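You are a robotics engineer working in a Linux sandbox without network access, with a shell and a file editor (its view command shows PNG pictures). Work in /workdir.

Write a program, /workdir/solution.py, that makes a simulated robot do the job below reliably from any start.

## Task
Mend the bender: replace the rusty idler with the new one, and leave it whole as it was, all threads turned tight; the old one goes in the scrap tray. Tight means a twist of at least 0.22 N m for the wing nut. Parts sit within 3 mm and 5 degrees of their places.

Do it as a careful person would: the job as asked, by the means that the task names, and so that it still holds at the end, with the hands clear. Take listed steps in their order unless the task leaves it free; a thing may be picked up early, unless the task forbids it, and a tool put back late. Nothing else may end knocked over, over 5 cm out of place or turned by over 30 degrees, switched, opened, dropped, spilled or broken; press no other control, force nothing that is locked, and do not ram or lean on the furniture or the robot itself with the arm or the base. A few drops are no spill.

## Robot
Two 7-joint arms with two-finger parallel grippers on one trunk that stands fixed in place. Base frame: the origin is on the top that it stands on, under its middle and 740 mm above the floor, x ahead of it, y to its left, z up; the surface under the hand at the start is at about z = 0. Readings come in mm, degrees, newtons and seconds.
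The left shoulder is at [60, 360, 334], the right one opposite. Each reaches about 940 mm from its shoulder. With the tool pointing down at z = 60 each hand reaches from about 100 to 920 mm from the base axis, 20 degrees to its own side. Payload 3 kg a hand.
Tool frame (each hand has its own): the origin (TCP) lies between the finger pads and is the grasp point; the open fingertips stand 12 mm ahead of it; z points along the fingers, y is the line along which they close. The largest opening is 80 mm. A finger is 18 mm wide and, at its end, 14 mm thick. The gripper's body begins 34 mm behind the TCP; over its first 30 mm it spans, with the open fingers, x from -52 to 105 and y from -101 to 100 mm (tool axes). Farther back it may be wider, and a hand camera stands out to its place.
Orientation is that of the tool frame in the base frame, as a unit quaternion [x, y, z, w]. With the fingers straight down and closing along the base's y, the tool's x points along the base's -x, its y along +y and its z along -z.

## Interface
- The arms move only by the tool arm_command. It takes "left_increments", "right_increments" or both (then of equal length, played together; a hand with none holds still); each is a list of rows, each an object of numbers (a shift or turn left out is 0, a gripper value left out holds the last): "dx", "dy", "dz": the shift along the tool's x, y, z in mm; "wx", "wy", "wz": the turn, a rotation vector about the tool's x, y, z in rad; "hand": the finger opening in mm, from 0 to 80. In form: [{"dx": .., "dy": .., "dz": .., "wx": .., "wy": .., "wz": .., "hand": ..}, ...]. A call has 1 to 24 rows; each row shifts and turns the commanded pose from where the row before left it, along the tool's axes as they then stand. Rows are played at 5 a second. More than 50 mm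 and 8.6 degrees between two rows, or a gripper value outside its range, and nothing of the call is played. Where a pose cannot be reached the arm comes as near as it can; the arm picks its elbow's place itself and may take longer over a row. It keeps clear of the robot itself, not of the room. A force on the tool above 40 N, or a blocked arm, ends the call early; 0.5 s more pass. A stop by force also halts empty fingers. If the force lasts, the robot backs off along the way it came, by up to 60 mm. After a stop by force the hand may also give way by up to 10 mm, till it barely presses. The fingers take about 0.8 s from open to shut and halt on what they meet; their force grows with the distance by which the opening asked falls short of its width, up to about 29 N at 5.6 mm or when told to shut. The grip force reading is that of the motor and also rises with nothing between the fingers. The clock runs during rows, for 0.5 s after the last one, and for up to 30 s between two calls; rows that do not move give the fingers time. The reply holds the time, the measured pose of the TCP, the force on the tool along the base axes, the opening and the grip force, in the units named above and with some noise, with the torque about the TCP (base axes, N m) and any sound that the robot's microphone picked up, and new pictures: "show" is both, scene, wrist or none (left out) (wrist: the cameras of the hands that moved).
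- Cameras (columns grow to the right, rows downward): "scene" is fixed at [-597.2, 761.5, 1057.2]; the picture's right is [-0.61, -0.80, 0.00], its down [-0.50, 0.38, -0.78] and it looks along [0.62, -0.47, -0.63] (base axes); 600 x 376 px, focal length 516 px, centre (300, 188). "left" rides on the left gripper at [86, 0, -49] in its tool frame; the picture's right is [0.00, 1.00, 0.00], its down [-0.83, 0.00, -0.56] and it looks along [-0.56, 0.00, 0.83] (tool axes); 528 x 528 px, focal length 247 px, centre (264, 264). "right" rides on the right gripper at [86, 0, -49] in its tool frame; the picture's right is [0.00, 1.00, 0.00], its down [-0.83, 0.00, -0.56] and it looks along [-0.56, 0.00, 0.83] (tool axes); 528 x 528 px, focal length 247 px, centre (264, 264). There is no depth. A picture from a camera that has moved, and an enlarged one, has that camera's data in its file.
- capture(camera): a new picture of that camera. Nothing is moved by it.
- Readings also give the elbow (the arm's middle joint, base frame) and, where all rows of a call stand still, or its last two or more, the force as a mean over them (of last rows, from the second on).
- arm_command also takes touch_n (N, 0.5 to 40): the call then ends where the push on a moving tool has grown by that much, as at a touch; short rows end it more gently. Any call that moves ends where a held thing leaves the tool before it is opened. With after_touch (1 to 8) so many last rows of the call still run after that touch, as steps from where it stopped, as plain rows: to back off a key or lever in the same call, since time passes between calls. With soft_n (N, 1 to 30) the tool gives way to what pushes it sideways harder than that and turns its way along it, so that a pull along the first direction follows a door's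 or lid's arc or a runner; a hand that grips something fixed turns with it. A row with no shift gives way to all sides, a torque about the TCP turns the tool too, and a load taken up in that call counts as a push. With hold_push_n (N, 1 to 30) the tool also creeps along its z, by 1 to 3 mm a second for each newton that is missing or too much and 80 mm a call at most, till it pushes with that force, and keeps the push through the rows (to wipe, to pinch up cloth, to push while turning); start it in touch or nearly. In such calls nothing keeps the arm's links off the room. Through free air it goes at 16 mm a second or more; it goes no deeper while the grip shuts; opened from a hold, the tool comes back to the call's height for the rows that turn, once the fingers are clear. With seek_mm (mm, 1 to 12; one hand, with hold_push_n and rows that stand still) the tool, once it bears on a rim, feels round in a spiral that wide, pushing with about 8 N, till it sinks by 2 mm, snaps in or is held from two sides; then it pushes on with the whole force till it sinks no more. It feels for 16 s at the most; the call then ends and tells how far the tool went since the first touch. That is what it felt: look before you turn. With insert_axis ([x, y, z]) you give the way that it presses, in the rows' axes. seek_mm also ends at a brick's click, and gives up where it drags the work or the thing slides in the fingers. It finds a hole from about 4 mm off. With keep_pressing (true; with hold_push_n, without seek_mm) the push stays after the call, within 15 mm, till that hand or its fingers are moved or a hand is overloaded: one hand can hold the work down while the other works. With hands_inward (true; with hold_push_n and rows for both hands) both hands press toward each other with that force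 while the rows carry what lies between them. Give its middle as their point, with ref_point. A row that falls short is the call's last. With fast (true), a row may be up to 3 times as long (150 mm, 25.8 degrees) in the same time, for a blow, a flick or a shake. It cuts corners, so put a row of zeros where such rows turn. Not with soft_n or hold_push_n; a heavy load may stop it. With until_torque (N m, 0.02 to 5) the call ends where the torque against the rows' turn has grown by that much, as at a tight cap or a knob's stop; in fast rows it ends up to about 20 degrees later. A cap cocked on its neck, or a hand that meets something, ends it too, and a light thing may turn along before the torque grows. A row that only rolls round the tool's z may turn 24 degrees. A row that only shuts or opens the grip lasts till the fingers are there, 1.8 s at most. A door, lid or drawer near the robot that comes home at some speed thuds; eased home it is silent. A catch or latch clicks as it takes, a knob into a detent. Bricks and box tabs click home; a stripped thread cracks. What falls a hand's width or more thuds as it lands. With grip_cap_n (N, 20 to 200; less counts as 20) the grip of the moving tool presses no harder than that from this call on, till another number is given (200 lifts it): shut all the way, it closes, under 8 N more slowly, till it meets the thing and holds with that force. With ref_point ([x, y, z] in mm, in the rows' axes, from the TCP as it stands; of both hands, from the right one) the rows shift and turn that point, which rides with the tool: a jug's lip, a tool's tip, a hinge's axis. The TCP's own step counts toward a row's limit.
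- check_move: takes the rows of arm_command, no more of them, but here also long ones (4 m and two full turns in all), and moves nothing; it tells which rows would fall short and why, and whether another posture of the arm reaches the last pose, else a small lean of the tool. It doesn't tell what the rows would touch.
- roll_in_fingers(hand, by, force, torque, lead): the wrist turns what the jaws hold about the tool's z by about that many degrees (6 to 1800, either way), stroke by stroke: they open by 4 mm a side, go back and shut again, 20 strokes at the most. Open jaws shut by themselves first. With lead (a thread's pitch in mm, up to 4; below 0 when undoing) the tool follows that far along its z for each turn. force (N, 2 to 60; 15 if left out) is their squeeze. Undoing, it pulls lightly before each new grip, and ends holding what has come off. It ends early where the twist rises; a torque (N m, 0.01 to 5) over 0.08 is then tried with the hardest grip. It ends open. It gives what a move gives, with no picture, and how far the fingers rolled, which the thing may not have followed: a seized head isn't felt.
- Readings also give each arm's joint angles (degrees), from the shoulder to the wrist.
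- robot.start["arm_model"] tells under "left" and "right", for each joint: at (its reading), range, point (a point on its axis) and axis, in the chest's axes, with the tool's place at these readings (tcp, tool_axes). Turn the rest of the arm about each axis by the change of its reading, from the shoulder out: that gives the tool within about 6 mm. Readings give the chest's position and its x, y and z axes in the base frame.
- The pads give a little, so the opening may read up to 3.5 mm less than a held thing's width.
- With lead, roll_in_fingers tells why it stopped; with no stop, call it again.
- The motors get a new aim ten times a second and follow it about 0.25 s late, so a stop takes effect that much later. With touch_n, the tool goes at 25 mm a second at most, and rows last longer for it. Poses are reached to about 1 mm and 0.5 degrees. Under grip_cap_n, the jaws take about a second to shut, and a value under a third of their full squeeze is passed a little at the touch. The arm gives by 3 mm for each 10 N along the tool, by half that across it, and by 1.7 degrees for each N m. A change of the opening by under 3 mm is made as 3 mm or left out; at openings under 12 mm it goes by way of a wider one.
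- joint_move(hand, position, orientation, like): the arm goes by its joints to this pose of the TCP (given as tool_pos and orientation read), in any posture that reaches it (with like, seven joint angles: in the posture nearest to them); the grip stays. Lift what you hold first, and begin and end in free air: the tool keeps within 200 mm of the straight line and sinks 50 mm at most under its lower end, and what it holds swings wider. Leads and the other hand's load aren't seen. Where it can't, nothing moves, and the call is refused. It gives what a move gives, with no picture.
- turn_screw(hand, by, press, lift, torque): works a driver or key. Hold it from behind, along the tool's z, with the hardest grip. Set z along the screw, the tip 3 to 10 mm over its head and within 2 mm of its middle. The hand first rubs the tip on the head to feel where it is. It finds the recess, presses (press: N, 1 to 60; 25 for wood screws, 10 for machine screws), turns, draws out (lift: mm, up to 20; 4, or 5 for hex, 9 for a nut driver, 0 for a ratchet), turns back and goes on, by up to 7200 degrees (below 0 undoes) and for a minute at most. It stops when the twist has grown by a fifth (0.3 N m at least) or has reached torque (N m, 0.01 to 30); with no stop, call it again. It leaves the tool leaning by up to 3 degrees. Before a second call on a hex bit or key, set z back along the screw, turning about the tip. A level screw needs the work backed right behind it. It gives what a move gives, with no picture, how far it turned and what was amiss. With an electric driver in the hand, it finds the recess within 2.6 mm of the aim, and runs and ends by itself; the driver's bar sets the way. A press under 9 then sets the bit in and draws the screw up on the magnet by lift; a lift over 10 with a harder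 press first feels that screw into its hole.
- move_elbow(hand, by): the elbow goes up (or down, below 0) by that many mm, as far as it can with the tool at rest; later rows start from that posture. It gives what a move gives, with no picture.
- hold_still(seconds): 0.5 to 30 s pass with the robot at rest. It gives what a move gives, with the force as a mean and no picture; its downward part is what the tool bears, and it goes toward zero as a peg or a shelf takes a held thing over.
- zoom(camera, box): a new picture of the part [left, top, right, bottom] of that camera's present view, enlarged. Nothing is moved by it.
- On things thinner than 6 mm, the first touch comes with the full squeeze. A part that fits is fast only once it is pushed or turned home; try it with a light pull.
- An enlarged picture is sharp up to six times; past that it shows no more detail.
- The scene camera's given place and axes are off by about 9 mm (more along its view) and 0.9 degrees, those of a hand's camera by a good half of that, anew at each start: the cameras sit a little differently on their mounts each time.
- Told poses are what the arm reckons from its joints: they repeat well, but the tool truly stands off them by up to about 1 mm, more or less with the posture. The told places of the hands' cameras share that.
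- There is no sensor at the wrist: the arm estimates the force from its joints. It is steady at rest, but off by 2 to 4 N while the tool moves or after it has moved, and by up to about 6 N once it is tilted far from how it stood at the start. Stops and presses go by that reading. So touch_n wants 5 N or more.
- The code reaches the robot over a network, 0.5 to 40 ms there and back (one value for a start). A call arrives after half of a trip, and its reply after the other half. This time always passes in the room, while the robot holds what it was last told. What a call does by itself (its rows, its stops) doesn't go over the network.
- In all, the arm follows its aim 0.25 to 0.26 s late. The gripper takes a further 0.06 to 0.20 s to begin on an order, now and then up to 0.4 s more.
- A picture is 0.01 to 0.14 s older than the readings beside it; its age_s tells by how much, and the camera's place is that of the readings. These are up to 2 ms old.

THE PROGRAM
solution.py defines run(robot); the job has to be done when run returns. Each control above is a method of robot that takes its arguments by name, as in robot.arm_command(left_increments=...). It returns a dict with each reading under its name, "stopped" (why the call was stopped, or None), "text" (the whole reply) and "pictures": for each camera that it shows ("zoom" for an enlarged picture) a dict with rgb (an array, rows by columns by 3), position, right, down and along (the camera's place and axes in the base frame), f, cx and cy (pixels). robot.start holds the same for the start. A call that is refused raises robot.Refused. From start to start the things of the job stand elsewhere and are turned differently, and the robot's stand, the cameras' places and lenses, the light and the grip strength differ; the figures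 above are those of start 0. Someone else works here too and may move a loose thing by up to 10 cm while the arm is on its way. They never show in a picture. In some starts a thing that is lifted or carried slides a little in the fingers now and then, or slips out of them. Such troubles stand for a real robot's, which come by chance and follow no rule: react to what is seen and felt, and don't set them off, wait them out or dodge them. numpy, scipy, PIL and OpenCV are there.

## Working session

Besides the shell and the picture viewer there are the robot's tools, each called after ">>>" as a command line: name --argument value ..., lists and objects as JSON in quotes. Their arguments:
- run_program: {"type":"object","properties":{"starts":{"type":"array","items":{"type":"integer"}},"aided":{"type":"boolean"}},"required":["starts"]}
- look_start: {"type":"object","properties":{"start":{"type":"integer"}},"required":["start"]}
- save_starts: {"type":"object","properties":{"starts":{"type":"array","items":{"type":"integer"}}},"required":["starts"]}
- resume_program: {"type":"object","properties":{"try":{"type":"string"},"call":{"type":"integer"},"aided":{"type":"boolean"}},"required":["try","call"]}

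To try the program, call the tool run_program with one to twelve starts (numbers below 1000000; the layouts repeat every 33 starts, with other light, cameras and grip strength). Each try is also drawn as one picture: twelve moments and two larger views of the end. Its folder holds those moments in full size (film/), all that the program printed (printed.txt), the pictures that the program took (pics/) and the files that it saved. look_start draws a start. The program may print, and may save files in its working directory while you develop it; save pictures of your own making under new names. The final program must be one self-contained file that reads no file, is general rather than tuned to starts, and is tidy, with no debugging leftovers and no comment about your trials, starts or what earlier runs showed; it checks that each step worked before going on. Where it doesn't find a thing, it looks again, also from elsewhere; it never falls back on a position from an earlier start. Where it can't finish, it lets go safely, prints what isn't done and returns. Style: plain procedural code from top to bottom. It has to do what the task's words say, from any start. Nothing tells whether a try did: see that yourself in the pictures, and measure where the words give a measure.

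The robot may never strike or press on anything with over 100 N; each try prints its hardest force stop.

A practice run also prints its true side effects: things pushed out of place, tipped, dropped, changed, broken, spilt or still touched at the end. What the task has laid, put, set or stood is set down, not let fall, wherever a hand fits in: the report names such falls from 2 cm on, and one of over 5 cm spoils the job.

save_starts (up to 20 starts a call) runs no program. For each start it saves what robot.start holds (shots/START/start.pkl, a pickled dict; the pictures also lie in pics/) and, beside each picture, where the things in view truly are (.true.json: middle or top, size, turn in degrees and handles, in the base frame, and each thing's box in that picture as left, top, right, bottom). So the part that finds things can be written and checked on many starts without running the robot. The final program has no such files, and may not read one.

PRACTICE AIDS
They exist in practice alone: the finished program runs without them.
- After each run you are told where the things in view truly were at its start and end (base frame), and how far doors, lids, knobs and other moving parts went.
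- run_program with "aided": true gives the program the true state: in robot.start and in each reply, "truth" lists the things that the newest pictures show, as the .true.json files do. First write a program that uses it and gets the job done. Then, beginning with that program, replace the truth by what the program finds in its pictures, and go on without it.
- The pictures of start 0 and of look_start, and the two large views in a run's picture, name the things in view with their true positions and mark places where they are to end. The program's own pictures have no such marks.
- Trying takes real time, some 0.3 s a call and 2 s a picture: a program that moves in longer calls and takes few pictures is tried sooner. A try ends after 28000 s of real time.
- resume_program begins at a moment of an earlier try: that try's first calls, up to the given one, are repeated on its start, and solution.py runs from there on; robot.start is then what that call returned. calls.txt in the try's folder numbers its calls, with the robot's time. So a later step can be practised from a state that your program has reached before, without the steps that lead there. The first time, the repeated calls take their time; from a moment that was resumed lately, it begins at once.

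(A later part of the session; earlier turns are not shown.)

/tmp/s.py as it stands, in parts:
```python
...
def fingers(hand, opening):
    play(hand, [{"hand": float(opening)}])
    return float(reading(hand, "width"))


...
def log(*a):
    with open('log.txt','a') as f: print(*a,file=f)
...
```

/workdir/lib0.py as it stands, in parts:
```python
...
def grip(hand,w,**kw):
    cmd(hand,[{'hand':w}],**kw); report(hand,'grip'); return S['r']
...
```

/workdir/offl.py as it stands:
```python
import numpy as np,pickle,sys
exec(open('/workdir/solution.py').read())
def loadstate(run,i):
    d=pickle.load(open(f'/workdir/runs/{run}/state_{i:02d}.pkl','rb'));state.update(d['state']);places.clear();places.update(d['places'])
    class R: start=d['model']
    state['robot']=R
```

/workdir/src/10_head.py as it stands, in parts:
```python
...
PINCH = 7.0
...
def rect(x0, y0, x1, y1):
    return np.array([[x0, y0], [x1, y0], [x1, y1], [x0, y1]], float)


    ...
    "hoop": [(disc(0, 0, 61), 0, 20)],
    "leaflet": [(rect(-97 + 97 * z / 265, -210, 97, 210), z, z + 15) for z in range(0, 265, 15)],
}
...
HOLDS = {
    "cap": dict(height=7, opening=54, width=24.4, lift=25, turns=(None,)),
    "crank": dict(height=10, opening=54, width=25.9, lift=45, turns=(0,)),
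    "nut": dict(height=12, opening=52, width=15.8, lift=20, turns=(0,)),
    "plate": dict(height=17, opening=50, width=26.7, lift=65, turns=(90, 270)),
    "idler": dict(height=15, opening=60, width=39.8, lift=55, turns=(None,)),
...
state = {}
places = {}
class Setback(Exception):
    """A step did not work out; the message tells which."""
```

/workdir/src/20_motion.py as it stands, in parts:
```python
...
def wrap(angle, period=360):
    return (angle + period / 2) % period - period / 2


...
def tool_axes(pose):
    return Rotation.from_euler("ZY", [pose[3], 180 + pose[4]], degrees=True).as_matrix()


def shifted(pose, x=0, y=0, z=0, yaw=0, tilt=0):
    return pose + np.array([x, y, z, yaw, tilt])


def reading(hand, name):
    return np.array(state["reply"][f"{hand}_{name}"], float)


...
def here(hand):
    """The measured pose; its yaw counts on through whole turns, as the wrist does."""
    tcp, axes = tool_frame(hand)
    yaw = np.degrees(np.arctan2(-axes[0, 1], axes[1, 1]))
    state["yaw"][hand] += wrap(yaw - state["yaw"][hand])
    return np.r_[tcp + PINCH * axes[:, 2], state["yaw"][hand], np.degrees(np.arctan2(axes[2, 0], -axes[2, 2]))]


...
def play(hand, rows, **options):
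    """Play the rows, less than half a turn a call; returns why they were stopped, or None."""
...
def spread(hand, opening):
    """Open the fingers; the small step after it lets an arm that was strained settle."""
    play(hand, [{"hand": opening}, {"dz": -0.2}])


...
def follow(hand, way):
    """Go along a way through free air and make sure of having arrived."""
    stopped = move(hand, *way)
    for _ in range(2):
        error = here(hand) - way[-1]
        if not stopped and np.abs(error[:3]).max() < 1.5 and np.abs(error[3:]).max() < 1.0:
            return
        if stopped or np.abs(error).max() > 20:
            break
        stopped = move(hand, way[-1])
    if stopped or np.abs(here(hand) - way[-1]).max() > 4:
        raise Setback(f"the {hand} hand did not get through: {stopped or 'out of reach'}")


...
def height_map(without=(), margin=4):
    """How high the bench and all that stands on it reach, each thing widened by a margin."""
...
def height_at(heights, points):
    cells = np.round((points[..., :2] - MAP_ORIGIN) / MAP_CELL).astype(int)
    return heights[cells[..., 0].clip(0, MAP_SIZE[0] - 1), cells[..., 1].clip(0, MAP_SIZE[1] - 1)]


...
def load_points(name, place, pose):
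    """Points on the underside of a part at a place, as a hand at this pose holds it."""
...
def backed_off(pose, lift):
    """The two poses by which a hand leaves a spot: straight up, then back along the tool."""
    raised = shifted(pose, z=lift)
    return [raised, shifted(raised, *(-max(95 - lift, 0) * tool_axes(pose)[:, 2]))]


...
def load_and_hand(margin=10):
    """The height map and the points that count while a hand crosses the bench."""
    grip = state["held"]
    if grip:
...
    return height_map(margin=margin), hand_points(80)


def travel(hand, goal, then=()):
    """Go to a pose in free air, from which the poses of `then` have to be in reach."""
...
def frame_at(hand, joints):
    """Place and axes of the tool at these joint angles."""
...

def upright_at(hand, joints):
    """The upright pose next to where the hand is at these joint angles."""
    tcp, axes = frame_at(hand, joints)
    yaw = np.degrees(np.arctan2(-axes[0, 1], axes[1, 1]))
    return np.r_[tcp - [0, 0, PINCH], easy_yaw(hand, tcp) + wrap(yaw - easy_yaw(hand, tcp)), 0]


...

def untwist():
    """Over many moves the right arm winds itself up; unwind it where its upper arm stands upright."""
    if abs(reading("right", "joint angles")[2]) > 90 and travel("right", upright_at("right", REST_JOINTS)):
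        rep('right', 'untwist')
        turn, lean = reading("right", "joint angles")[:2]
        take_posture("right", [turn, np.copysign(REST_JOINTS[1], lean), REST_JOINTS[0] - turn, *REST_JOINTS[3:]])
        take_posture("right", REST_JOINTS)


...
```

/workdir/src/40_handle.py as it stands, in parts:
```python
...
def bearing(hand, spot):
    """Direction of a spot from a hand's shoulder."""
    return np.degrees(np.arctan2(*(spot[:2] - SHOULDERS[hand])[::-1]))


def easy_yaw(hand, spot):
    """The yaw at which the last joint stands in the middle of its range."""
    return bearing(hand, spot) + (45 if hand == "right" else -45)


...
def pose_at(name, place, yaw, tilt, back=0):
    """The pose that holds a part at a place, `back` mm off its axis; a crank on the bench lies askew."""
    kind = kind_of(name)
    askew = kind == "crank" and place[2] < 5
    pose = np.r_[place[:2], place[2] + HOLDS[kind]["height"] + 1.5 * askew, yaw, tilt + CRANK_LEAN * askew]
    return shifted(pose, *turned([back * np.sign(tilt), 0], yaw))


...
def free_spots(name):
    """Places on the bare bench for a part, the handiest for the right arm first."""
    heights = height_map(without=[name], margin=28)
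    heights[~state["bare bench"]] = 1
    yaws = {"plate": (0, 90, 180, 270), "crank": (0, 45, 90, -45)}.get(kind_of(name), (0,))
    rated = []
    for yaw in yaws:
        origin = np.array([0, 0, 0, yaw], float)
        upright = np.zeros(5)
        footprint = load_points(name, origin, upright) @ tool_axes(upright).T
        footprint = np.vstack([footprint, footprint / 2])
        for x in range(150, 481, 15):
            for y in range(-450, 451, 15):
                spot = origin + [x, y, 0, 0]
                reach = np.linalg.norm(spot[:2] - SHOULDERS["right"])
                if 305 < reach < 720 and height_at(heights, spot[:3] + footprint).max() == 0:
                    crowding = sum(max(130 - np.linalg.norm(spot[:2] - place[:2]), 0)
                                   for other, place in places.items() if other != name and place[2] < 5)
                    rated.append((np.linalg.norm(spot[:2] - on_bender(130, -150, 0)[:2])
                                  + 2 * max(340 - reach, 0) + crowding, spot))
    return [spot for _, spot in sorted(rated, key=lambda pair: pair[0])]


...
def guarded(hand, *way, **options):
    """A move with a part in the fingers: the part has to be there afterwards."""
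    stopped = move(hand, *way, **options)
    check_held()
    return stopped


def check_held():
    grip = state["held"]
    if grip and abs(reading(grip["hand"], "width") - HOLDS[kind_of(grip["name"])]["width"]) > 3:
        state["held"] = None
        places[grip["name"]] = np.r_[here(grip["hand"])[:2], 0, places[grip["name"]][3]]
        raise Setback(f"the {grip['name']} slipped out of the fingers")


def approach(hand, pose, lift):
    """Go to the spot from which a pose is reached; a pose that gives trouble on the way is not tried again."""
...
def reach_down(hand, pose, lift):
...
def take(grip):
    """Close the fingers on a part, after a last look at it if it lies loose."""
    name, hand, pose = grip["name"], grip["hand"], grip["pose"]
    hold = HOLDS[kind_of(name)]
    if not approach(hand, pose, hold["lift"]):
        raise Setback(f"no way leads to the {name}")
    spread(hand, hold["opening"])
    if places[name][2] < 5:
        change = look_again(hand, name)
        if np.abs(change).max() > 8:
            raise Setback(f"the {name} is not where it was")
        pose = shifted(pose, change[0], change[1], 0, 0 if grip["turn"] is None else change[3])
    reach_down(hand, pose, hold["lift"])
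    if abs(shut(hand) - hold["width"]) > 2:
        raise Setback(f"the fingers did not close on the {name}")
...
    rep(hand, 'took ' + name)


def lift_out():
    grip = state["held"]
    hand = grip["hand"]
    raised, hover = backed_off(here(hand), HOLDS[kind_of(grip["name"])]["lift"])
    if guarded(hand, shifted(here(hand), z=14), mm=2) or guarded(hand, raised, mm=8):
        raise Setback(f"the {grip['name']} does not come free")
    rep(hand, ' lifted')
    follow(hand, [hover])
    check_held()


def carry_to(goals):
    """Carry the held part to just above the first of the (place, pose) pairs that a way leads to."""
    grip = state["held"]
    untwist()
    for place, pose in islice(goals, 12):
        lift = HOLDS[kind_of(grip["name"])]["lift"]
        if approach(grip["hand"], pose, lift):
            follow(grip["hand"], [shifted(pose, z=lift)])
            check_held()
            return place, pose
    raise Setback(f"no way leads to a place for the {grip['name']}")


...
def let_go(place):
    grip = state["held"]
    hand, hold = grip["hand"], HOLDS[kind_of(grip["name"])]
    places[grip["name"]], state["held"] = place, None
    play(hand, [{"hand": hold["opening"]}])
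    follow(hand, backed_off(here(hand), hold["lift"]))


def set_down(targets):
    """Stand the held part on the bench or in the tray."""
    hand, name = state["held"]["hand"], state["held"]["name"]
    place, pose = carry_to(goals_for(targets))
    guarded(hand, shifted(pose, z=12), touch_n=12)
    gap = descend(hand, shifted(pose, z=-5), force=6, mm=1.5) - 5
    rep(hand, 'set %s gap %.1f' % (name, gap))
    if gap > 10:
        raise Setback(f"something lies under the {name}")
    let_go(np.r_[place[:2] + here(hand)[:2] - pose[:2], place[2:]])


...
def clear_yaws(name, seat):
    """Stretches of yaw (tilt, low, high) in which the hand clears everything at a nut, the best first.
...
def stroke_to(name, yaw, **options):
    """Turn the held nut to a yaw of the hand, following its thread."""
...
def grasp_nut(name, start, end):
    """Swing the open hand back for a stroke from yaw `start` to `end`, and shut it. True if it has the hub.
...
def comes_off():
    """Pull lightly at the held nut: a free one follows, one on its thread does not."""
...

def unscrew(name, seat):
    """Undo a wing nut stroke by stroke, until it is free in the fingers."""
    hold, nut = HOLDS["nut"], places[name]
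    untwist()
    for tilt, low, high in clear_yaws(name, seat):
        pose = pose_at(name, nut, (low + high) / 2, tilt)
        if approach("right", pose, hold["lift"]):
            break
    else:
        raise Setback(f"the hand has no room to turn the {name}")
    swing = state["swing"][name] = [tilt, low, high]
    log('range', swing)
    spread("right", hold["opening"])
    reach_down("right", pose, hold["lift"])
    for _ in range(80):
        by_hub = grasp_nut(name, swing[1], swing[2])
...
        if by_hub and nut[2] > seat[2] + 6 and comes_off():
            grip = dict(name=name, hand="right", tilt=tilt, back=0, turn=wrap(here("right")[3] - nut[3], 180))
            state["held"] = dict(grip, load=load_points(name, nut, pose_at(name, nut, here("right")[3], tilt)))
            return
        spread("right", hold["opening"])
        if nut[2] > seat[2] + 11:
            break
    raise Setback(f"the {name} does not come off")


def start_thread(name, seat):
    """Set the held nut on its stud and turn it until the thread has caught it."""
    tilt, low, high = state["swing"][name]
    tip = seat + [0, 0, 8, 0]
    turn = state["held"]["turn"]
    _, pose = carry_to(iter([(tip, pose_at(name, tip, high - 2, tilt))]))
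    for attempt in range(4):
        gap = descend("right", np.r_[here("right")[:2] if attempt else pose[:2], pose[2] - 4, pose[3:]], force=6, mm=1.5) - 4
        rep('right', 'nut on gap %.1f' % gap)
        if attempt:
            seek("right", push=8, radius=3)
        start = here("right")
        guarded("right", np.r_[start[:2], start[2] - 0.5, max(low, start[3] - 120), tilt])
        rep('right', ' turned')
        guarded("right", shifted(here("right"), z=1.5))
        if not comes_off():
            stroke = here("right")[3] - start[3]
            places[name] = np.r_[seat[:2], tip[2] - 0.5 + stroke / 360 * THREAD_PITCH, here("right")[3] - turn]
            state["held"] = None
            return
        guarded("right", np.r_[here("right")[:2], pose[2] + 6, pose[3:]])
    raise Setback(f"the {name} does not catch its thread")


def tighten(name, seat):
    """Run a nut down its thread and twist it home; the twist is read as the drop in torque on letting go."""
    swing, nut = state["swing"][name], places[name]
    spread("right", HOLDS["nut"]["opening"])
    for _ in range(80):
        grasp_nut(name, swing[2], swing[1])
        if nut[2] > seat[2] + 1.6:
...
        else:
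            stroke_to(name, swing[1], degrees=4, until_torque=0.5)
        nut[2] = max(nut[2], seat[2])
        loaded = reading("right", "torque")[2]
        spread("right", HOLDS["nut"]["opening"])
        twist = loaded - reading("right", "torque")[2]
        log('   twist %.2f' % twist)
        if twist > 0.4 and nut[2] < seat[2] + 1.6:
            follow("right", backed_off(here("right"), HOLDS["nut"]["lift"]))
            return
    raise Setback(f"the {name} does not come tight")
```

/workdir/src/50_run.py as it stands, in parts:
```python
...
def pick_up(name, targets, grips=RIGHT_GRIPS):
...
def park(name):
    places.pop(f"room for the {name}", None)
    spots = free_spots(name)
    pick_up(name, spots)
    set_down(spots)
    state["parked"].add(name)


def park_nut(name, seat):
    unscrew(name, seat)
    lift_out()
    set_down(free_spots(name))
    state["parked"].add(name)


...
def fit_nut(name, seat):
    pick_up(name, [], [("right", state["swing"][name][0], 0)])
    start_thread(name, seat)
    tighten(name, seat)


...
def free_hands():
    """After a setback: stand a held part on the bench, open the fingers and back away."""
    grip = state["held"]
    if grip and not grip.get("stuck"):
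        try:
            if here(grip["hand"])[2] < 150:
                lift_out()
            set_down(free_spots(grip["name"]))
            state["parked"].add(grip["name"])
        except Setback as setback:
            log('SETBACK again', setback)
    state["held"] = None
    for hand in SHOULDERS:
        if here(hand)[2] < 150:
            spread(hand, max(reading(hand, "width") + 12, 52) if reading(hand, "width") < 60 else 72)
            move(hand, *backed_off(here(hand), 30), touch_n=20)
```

```bash
cd /workdir && python3 - <<'E'
def rep(a,b):
    global s
    assert a in s,a
    s=s.replace(a,b)
s=open('src/10_head.py').read()
rep('''[(rect(-97 + 97 * z / 265, -210, 97, 210), z, z + 15) for z in range(0, 265, 15)]''','''[(rect(-97 + 0.36 * z, -210 - 0.2 * z, 97, 210 + 0.2 * z), z, z + 15) for z in range(0, 265, 15)]''')
open('src/10_head.py','w').write(s)
s=open('src/20_motion.py').read()
i=s.index('def upright_at');j=s.index('def untwist')
s=s[:i]+'''def upright(hand, joints):
    """These joint angles with the wrist set so that the hand points straight down, and the hand's pose there."""
    wrist = least_squares(lambda angles: frame_at(hand, [*joints[:4], *angles, joints[6]])[1][:2, 2], joints[4:6]).x
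    joints = [float(angle) for angle in (*joints[:4], *wrist, joints[6])]
    tcp, axes = frame_at(hand, joints)
    yaw = np.degrees(np.arctan2(-axes[0, 1], axes[1, 1]))
    return joints, np.r_[tcp - [0, 0, PINCH], easy_yaw(hand, tcp) + wrap(yaw - easy_yaw(hand, tcp)), 0]


def take_posture(hand, joints, pose):
    """Change the arm's posture by its joints, if the hand stays well clear of everything on the way."""
    heights, points = load_and_hand(margin=40)
    for between in np.linspace(reading(hand, "joint angles"), joints, 12):
        tcp, axes = frame_at(hand, between)
        spots = tcp + points @ axes.T
        if (spots[:, 2] - height_at(heights, spots)).min() < 20:
            log('posture unsafe', reading(hand, "joint angles"), joints, tcp)
            return
    try:
        state["reply"] = state["robot"].joint_move(
            hand=hand, position=(pose[:3] + [0, 0, PINCH]).tolist(), like=joints,
            orientation=Rotation.from_matrix(tool_axes(pose)).as_quat().tolist())
    except state["robot"].Refused:
        log('posture refused')
        return
    here(hand)
    rep(hand, 'posture')


def untwist():
    """Over many moves the right arm winds itself up; unwind it where its upper arm stands nearly upright."""
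    rest, pose = upright("right", REST_JOINTS)
    if abs(reading("right", "joint angles")[2]) > 90 and travel("right", pose):
        rep('right', 'untwist')
        turn, lean = reading("right", "joint angles")[:2]
        take_posture("right", *upright("right", [turn, np.copysign(rest[1], lean), rest[0] - turn, 110, *rest[4:]]))
        take_posture("right", rest, pose)


def stand_aside(spot):
    """Park the left arm upright and outward, with the slim side of its shoulder to the spot."""
    towards = bearing("left", spot)
    joints, pose = upright("left", [-towards, 12 if towards < -44 else -12, towards - 46, 112, 0, 66, 0])
    if not travel("left", pose):
        raise Setback("the left arm cannot be put out of the way")
    take_posture("left", joints, pose)
'''
rep('''    if stopped or np.abs(here(hand) - way[-1]).max() > 4:
''','''    check_held()
    if stopped or np.abs(here(hand) - way[-1]).max() > 4:
''')
rep('''        if not stopped and np.abs(error[:3]).max() < 1.5 and np.abs(error[3:]).max() < 1.0:
            return
        if stopped or np.abs(error).max() > 20:
            break
''','''        if stopped or np.abs(error).max() > 20 or (np.abs(error[:3]).max() < 1.5 and np.abs(error[3:]).max() < 1):
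            break
''')
open('src/20_motion.py','w').write(s)
s=open('src/40_handle.py').read()
rep('''    heights[~state["bare bench"]] = 1
''','''    heights[~state["bare bench"]] = 1
    cramped = height_map(without=[name], margin=116) > 50
''')
rep('''+ 2 * max(340 - reach, 0) + crowding, spot))''','''+ 2 * max(340 - reach, 0) + crowding + 150 * height_at(cramped, spot), spot))''')
rep('''    follow(hand, [hover])
    check_held()
''','''    follow(hand, [hover])
''')
rep('''            follow(grip["hand"], [shifted(pose, z=lift)])
            check_held()
''','''            follow(grip["hand"], [shifted(pose, z=lift)])
''')
i=s.index('def unscrew');j=s.index('def start_thread')
s=s[:i]+'''def reach_nut(name, seat):
    """Bring the open hand down round a nut on its stud, leaning as little as leaves it room to swing."""
    hold = HOLDS["nut"]
    untwist()
    for tilt, low, high in clear_yaws(name, seat):
        pose = pose_at(name, places[name], (low + high) / 2, tilt)
        if approach("right", pose, hold["lift"]):
            state["swing"][name] = [tilt, low, high]
            log('range', state["swing"][name])
            spread("right", hold["opening"])
            reach_down("right", pose, hold["lift"])
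            return
    raise Setback(f"the hand has no room to turn the {name}")


def unscrew(name, seat):
    """Undo a wing nut stroke by stroke, until it is free in the fingers."""
    reach_nut(name, seat)
    swing, nut = state["swing"][name], places[name]
    for _ in range(90):
        by_hub = grasp_nut(name, swing[1], swing[2])
        stroke_to(name, swing[2])
        if by_hub and nut[2] > seat[2] + 6 and comes_off():
            yaw = here("right")[3]
            state["held"] = dict(name=name, hand="right", tilt=swing[0], back=0, turn=wrap(yaw - nut[3], 180),
                                 load=load_points(name, nut, pose_at(name, nut, yaw, swing[0])))
            return
        spread("right", HOLDS["nut"]["opening"])
        if nut[2] > seat[2] + 11:
            break
    raise Setback(f"the {name} does not come off")


'''+s[j:]
i=s.index('def tighten')
s=s[:i]+'''def tighten(name, seat):
    """Run a nut down its thread and twist it home; the twist is read as the drop in torque on letting go."""
    swing, nut, hold = state["swing"][name], places[name], HOLDS["nut"]
    wanted = 0.4
    for _ in range(90):
        spread("right", hold["opening"])
        by_hub = grasp_nut(name, swing[2], swing[1])
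        if nut[2] > seat[2] + 1.6:
            stroke_to(name, swing[1])
            continue
        if stroke_to(name, swing[1], degrees=4, until_torque=0.4 if by_hub else 0.25):
            stroke_to(name, max(here("right")[3] - (8 if by_hub else 3), swing[1]), degrees=2)
        nut[2] = max(nut[2], seat[2])
        loaded = reading("right", "torque")[2]
        play("right", [{"hand": hold["opening"]}])
        twist = loaded - reading("right", "torque")[2]
        log('   twist %.2f' % twist, by_hub)
        if twist > wanted:
            follow("right", backed_off(here("right"), hold["lift"]))
            return
        if twist > 0.12:
            wanted = max(wanted - 0.04, 0.28)
            nut[3] = here("right")[3] + 25 if by_hub else nut[3]
    raise Setback(f"the {name} does not come tight")
'''
rep('''    "nut": dict''','''XX''') if False else None
open('src/40_handle.py','w').write(s)
s=open('src/50_run.py').read()
rep('''    places.pop(f"room for the {name}", None)
    spots = free_spots(name)
    pick_up(name, spots)
    set_down(spots)
    state["parked"].add(name)
''','''    places.pop(f"room for the {name}", None)
    if name not in state["parked"]:
        spots = free_spots(name)
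        pick_up(name, spots)
        set_down(spots)
''')
rep('''    unscrew(name, seat)
    lift_out()
    set_down(free_spots(name))
    state["parked"].add(name)
''','''    if places[name][2] < 5:
        park(name)
    else:
        unscrew(name, seat)
        lift_out()
        set_down(free_spots(name))
''')
rep('''        set_down(spots)
        state["parked"].add(name)
''','''        set_down(spots)
''')
rep('''            state["parked"].add(grip["name"])
''','')
rep('''    pick_up(name, [], [("right", state["swing"][name][0], 0)])
    start_thread(name, seat)
    tighten''','''    if places[name][2] < 5:
        pick_up(name, [], [("right", state["swing"][name][0], 0)])
        start_thread(name, seat)
    else:
        reach_nut(name, seat)
    tighten''')
open('src/50_run.py','w').write(s)
s=open('src/40_handle.py').read()
rep('''    let_go(np.r_[place[:2] + here(hand)[:2] - pose[:2], place[2:]])
''','''    state["parked"].add(name)
    let_go(np.r_[place[:2] + here(hand)[:2] - pose[:2], place[2:]])
''')
rep('''    state["held"] = dict(grip, load=load_points(name, places[name], pose))
''','''    state["held"] = dict(grip, load=load_points(name, places[name], pose))
    state["parked"].discard(name)
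''')
open('src/40_handle.py','w').write(s)
s=open('src/10_head.py').read()
rep('lift=20, turns=(0,))','lift=20, turns=(-15,))')
open('src/10_head.py','w').write(s)
E
./res.sh t_aid.py -; cat > /tmp/a.py <<'E'
exec(open('/workdir/offl.py').read())
loadstate('034_start17',6)
for t in (-90,-63,-30,0,30,73): print(t,*upright("left", [-t, 12 if t < -44 else -12, t - 46, 112, 0, 66, 0]))
print(upright('right',REST_JOINTS))
for q in ([-33,-8,93,110,0,66,-45],[-70,8,130,110,0,66,-45],[-70,-8,130,110,0,66,-45]): print(upright('right',q))
import time;t=time.time();print(free_spots('new idler')[:4],time.time()-t)
E
python3 /tmp/a.py | sed 's/\(\.[0-9]\)[0-9e-]*/\1/g'
```

```text
-90 [90.0, 12.0, -136.0, 112.0, 8.5, 76.8, 0.0] [444.4 704.6 433.5  48.6   0. ]
-63 [63.0, 12.0, -109.0, 112.0, 11.9, 72.3, 0.0] [467.7 716.2 395.1  50.1   0. ]
-30 [30.0, -12.0, -76.0, 112.0, -12.2, 71.3, 0.0] [404.9 783.4 386.9  41.7   0. ]
0 [0.0, -12.0, -46.0, 112.0, -8.8, 76.5, 0.0] [391.3 758.1 431.1  43.3   0. ]
30 [-30.0, -12.0, -16.0, 112.0, -3.3, 79.5, 0.0] [394.9 729.3 457.1  45.1   0. ]
73 [-73.0, -12.0, 27.0, 112.0, 5.5, 78.7, 0.0] [427.7 704.5 450.2  47.6   0. ]
([60.0, -8.0, 0.0, 122.0, -0.0, 66.0, -45.0], array([315.1,  81.9, 363.6, 105. ,   0. ]))
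([-33.0, -8.0, 93.0, 110.0, 8.5, 69.7, -45.0], array([313.2, 142.1, 376.2, 102.1,   0. ]))
([-70.0, 8.0, 130.0, 110.0, -6.3, 75.2, -45.0], array([350.7,  89. , 421.8, 106.9,   0. ]))
([-70.0, -8.0, 130.0, 110.0, 6.7, 64.9, -45.0], array([331.7, 154.1, 337.5, 102.4,   0. ]))
[array([ 405., -390.,    0.,    0.]), array([ 390., -405.,    0.,    0.]), array([ 405., -405.,    0.,    0.]), array([ 390., -420.,    0.,    0.])] 0.4
```

```bash
cd /workdir && ls && wc -l src/* && cat src/10_head.py src/20_motion.py
```

```text
dev.py
last.sh
lay.py
lib0.py
mk.sh
mont.py
off.py
offl.py
pics
res.sh
runs
shots
solution.py
src
start0
sumlog.sh
t.py
t_aid.py
t_x.py
   70 src/10_head.py
  274 src/20_motion.py
  420 src/40_handle.py
  110 src/50_run.py
   45 src/aided.py
   35 src/dev.py
  954 total
"""Replace the rusty idler of the ring bender with the new one.

A pose of a hand is [x, y, z, yaw, tilt] of its pinch point, which lies a little ahead of the TCP.
At yaw 0 the hand's camera is on the -x side; a positive tilt raises the camera.
A place of a thing is [x, y, z, yaw] of the foot of its upright axis. Units: mm, degrees, N.
"""
import re
from itertools import islice

import cv2
import numpy as np
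from scipy.optimize import least_squares
from scipy.spatial.transform import Rotation

PINCH = 7.0
SHOULDERS = {"left": np.array([60.0, 360.0]), "right": np.array([60.0, -360.0])}
THREAD_PITCH = 1.25
CRANK_LEAN = 7.0
REST_JOINTS = [60, -8, 0, 122, 0, 66, -45]
TALL = 900
MAP_ORIGIN, MAP_CELL, MAP_SIZE = np.array([-250.0, -700.0]), 2.0, (500, 780)


def disc(x, y, radius):
    angles = np.linspace(0, 2 * np.pi, 32, endpoint=False)
    return np.c_[x + radius * np.cos(angles), y + radius * np.sin(angles)]


def rect(x0, y0, x1, y1):
    return np.array([[x0, y0], [x1, y0], [x1, y1], [x0, y1]], float)


# Shapes as upright prisms (outline, bottom, top) round each thing's own axis.
SHAPES = {
    "bender": [(rect(-52, -120, 52, 120), 0, 14), (disc(0, -92, 9), 14, 47), (disc(0, 92, 9), 14, 47),
               (disc(0, -92, 4), 47, 64), (disc(0, 92, 4), 47, 64), (disc(-14, -42, 6), 14, 58),
               (disc(-14, 42, 6), 14, 58), (disc(16, 0, 20), 16, 46), (disc(16, 0, 7), 46, 90),
               (disc(16, 0, 3), 90, 102)],
    "idler": [(disc(0, 0, 20), 0, 30)],
    "plate": [(rect(-42.5, -108, 14.5, 108), 0, 6), (disc(0, 0, 14), 6, 20)],
    "nut": [(disc(0, 0, 8.5), 0, 11), (rect(-20, -2, 20, 2), 8, 24)],
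    "crank": [(disc(0, 0, 13), 0, 24), (rect(0, -8, 85, 8), 10, 18), (disc(77, 0, 10), 18, 69)],
    "cap": [(disc(0, 0, 13), 0, 19)],
    "tray": [(rect(-60, -80, 60, -76), 0, 30), (rect(-60, 76, 60, 80), 0, 30),
             (rect(-60, -80, -56, 80), 0, 30), (rect(56, -80, 60, 80), 0, 30)],
    "hoop": [(disc(0, 0, 61), 0, 20)],
    "leaflet": [(rect(-97 + 0.36 * z, -210 - 0.2 * z, 97, 210 + 0.2 * z), z, z + 15) for z in range(0, 265, 15)],
}
# How each part is held: height of the pinch over its foot, opening before the grip, width in the grip,
# straight lift that frees it, and the hand's yaws against the part's own (None for a round part).
HOLDS = {
    "cap": dict(height=7, opening=54, width=24.4, lift=25, turns=(None,)),
    "crank": dict(height=10, opening=54, width=25.9, lift=45, turns=(0,)),
    "nut": dict(height=12, opening=52, width=15.8, lift=20, turns=(-15,)),
    "plate": dict(height=17, opening=50, width=26.7, lift=65, turns=(90, 270)),
    "idler": dict(height=15, opening=60, width=39.8, lift=55, turns=(None,)),
}
# The hand and wrist as boxes in the tool's axes: x from, x to, half width in y, z from, z to.
HAND_BOXES = [(-20, 20, 102, -70, -34), (-28, 28, 102, -104, -70), (-52, -27, 16, -85, -47),
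              (70, 106, 13, -86, -52), (28, 70, 13, -100, -70), (-45, 45, 45, -165, -104),
              (-75, 75, 75, -140, -115), (-55, 55, 55, -290, -165)]

state = {}
places = {}


class Setback(Exception):
    """A step did not work out; the message tells which."""


# ---------------------------------------------------------------- moving a hand

def wrap(angle, period=360):
    return (angle + period / 2) % period - period / 2


def turned(points, yaw):
    """Points in the plane, turned about the origin."""
    c, s = np.cos(np.radians(yaw)), np.sin(np.radians(yaw))
    return np.asarray(points, float) @ np.array([[c, s], [-s, c]])


def tool_axes(pose):
    return Rotation.from_euler("ZY", [pose[3], 180 + pose[4]], degrees=True).as_matrix()


def shifted(pose, x=0, y=0, z=0, yaw=0, tilt=0):
    return pose + np.array([x, y, z, yaw, tilt])


def reading(hand, name):
    return np.array(state["reply"][f"{hand}_{name}"], float)


def tool_frame(hand):
    return reading(hand, "tool_pos"), Rotation.from_quat(reading(hand, "orientation")).as_matrix()


def here(hand):
    """The measured pose; its yaw counts on through whole turns, as the wrist does."""
    tcp, axes = tool_frame(hand)
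    yaw = np.degrees(np.arctan2(-axes[0, 1], axes[1, 1]))
    state["yaw"][hand] += wrap(yaw - state["yaw"][hand])
    return np.r_[tcp + PINCH * axes[:, 2], state["yaw"][hand], np.degrees(np.arctan2(axes[2, 0], -axes[2, 2]))]


def subdivide(start, way, mm, degrees):
    poses = []
    for goal in way:
        change = goal - start
        count = max(1, np.linalg.norm(change[:3]) / mm, np.linalg.norm(change[3:]) / degrees)
        poses += list(np.linspace(start, goal, int(np.ceil(count)) + 1)[1:])
        start = goal
    return poses


def rows_through(frame, poses):
    """Increments that lead from a tool frame through the poses."""
    tcp, axes = frame
    rows = []
    for pose in poses:
        next_axes = tool_axes(pose)
        next_tcp = pose[:3] - PINCH * next_axes[:, 2]
        step = np.r_[axes.T @ (next_tcp - tcp), Rotation.from_matrix(axes.T @ next_axes).as_rotvec()]
        rows.append(dict(zip(("dx", "dy", "dz", "wx", "wy", "wz"), step.tolist())))
        tcp, axes = next_tcp, next_axes
    return rows


def play(hand, rows, **options):
    """Play the rows, less than half a turn a call; returns why they were stopped, or None."""
    count = int(2.95 / max(0.134, *(abs(row.get("wz", 0)) for row in rows)))
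    for first in range(0, len(rows), count):
        state["reply"] = state["robot"].arm_command(**{f"{hand}_increments": rows[first:first + count]}, **options)
        here(hand)
        if state["reply"]["stopped"]:
            return state["reply"]["stopped"]
    return None


def move(hand, *way, mm=40, degrees=7.8, **options):
    return play(hand, rows_through(tool_frame(hand), subdivide(here(hand), way, mm, degrees)), **options)


def shut(hand):
    play(hand, [{"hand": 0}])
    return float(reading(hand, "width"))


def spread(hand, opening):
    """Open the fingers; the small step after it lets an arm that was strained settle."""
    play(hand, [{"hand": opening}, {"dz": -0.2}])


def first_short(hand, poses):
    """Index of the first of these poses that the arm would not reach, or None."""
    text = state["robot"].check_move(**{f"{hand}_increments": rows_through(tool_frame(hand), poses)})["text"]
    if "every row" not in text: log('      chk', poses[-1], text[:150])
    return None if "every row" in text else int(re.search(r"row (\d+)", text).group(1)) - 1


def reaches(hand, way):
    poses = subdivide(here(hand), way, 400, 50)
    return len(poses) <= 24 and first_short(hand, poses) is None


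def follow(hand, way):
    """Go along a way through free air and make sure of having arrived."""
    stopped = move(hand, *way)
    for _ in range(2):
        error = here(hand) - way[-1]
        if stopped or np.abs(error).max() > 20 or (np.abs(error[:3]).max() < 1.5 and np.abs(error[3:]).max() < 1):
            break
        stopped = move(hand, way[-1])
    check_held()
    if stopped or np.abs(here(hand) - way[-1]).max() > 4:
        raise Setback(f"the {hand} hand did not get through: {stopped or 'out of reach'}")


# ---------------------------------------------------------------- keeping clear of things

def kind_of(name):
    return name.split()[-1]


def outlines_of(name, place):
    return [(turned(outline, place[3]) + place[:2], place[2] + bottom, place[2] + top)
            for outline, bottom, top in SHAPES[kind_of(name)]]


def height_map(without=(), margin=4):
    """How high the bench and all that stands on it reach, each thing widened by a margin."""
    prisms = [prism for name, place in places.items() if name not in without for prism in outlines_of(name, place)]
    prisms += [(disc(0, 0, 50), 0, 70), (rect(-250, -24, 26, 24), 0, TALL)]
    prisms.append((rect(state["bench end"], -700, 750, 860), 0, TALL))
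    for x, y in SHOULDERS.values():
        prisms += [(rect(x - 155, y - 96, x + 10, y + 96), 0, 20), (disc(x, y, 104 - margin), 0, 138),
                   (disc(x, y, 62 - margin), 0, TALL)]
    heights = np.zeros(MAP_SIZE, np.float32)
    for outline, _, top in sorted(prisms, key=lambda prism: prism[2]):
        cells = np.round((outline - MAP_ORIGIN)[:, ::-1] / MAP_CELL * 16).astype(np.int32)
        cv2.fillConvexPoly(heights, cells, float(top), shift=4)
    size = 2 * int(margin / MAP_CELL) + 1
    return cv2.dilate(heights, cv2.getStructuringElement(cv2.MORPH_ELLIPSE, (size, size)))


def height_at(heights, points):
    cells = np.round((points[..., :2] - MAP_ORIGIN) / MAP_CELL).astype(int)
    return heights[cells[..., 0].clip(0, MAP_SIZE[0] - 1), cells[..., 1].clip(0, MAP_SIZE[1] - 1)]


def hand_points(opening):
    """Points on the hand's surface, from the pinch point, in the tool's axes."""
    boxes = [(x0, x1, -half, half, z0, z1) for x0, x1, half, z0, z1 in HAND_BOXES]
    for thickness, z0, z1 in ((14, -10, 12), (30, -34, -20)):
        inner, outer = opening / 2, opening / 2 + thickness
        boxes += [(-9, 9, inner, outer, z0, z1), (-9, 9, -outer, -inner, z0, z1)]
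    points = []
    for box in boxes:
        spacing = 9 if box[5] > -100 else 25
        spans = [np.linspace(a, b, int(np.ceil((b - a) / spacing)) + 1) for a, b in zip(box[::2], box[1::2])]
        grid = np.stack(np.meshgrid(*spans), -1).reshape(-1, 3)
        points.append(grid[(grid[:, 2] == box[5]) | (grid[:, 0] == box[0]) | (grid[:, 0] == box[1])])
    return np.vstack(points) - [0, 0, PINCH]


def load_points(name, place, pose):
    """Points on the underside of a part at a place, as a hand at this pose holds it."""
    points = []
    for outline, bottom, _ in outlines_of(name, place):
        rim = np.vstack([np.linspace(a, b, int(np.linalg.norm(b - a) / 6) + 2)
                         for a, b in zip(outline, np.roll(outline, 1, axis=0))])
        points.append(np.c_[rim, np.full(len(rim), bottom)])
    return (np.vstack(points) - pose[:3]) @ tool_axes(pose)


def clearance(heights, points, poses):
    """The least gap between the points of a hand at these poses and what lies beneath them."""
    gaps = []
    for pose in poses:
        spots = pose[:3] + points @ tool_axes(pose).T
        gaps.append((spots[:, 2] - height_at(heights, spots)).min())
    return min(gaps)


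def backed_off(pose, lift):
    """The two poses by which a hand leaves a spot: straight up, then back along the tool."""
    raised = shifted(pose, z=lift)
    return [raised, shifted(raised, *(-max(95 - lift, 0) * tool_axes(pose)[:, 2]))]


def crossings(start, goal, heights, points):
    """Ways between two poses in free air that clear everything, the low and direct ones first.

    The others lead over a hub, where the hand turns upright.
    """
    for end in (start, goal):
        points = points[height_at(heights, end[:3] + points @ tool_axes(end).T) < TALL]
    for hub in (None, (start[:2] + goal[:2]) / 2, (250, 120), (340, -60)):
        found = 0
        for level in (0, 140, 190, 260, 330, 400):
            first, last = (shifted(pose, z=max(level - pose[2], 0)) for pose in (start, goal))
            middle = [] if hub is None else [np.r_[hub, max(level, 190), pose[3], 0] for pose in (start, goal)]
            way = [first, *middle, last, goal]
            if clearance(heights, points, subdivide(first, way[1:-1], 15, 8)) > 12:
                yield way
                found += 1
                if found == 2:
                    break


def load_and_hand(margin=10):
    """The height map and the points that count while a hand crosses the bench."""
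    grip = state["held"]
    if grip:
        return height_map(without=[grip["name"]], margin=margin), np.vstack([hand_points(80), grip["load"]])
    return height_map(margin=margin), hand_points(80)


def travel(hand, goal, then=()):
    """Go to a pose in free air, from which the poses of `then` have to be in reach."""
    for way in crossings(here(hand), goal, *load_and_hand()):
        if reaches(hand, [*way, *then]):
            follow(hand, way)
            return True
    return False


def frame_at(hand, joints):
    """Place and axes of the tool at these joint angles."""
    model = state["robot"].start["arm_model"][hand]
    axes, offset = np.eye(3), np.zeros(3)
    for angle, angle_at, point, axis in zip(joints, model["at"], np.array(model["point"]), np.array(model["axis"])):
        turn = Rotation.from_rotvec(axis / np.linalg.norm(axis) * np.radians(angle - angle_at)).as_matrix()
        offset, axes = offset + axes @ (point - turn @ point), axes @ turn
    return axes @ model["tcp"] + offset + state["robot"].start["chest position"], axes @ np.array(model["tool_axes"]).T


def upright(hand, joints):
    """These joint angles with the wrist set so that the hand points straight down, and the hand's pose there."""
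    wrist = least_squares(lambda angles: frame_at(hand, [*joints[:4], *angles, joints[6]])[1][:2, 2], joints[4:6]).x
    joints = [float(angle) for angle in (*joints[:4], *wrist, joints[6])]
    tcp, axes = frame_at(hand, joints)
    yaw = np.degrees(np.arctan2(-axes[0, 1], axes[1, 1]))
    return joints, np.r_[tcp - [0, 0, PINCH], easy_yaw(hand, tcp) + wrap(yaw - easy_yaw(hand, tcp)), 0]


def take_posture(hand, joints, pose):
    """Change the arm's posture by its joints, if the hand stays well clear of everything on the way."""
    heights, points = load_and_hand(margin=40)
    for between in np.linspace(reading(hand, "joint angles"), joints, 12):
        tcp, axes = frame_at(hand, between)
        spots = tcp + points @ axes.T
        if (spots[:, 2] - height_at(heights, spots)).min() < 20:
            log('posture unsafe', reading(hand, "joint angles"), joints, tcp)
            return
    try:
        state["reply"] = state["robot"].joint_move(
            hand=hand, position=(pose[:3] + [0, 0, PINCH]).tolist(), like=joints,
            orientation=Rotation.from_matrix(tool_axes(pose)).as_quat().tolist())
    except state["robot"].Refused:
        log('posture refused')
        return
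    here(hand)
    rep(hand, 'posture')


def untwist():
    """Over many moves the right arm winds itself up; unwind it where its upper arm stands nearly upright."""
    rest, pose = upright("right", REST_JOINTS)
    if abs(reading("right", "joint angles")[2]) > 90 and travel("right", pose):
        rep('right', 'untwist')
        turn, lean = reading("right", "joint angles")[:2]
        take_posture("right", *upright("right", [turn, np.copysign(rest[1], lean), rest[0] - turn, 110, *rest[4:]]))
        take_posture("right", rest, pose)


def stand_aside(spot):
    """Park the left arm upright and outward, with the slim side of its shoulder to the spot."""
    towards = bearing("left", spot)
    joints, pose = upright("left", [-towards, 12 if towards < -44 else -12, towards - 46, 112, 0, 66, 0])
    if not travel("left", pose):
        raise Setback("the left arm cannot be put out of the way")
    take_posture("left", joints, pose)
```

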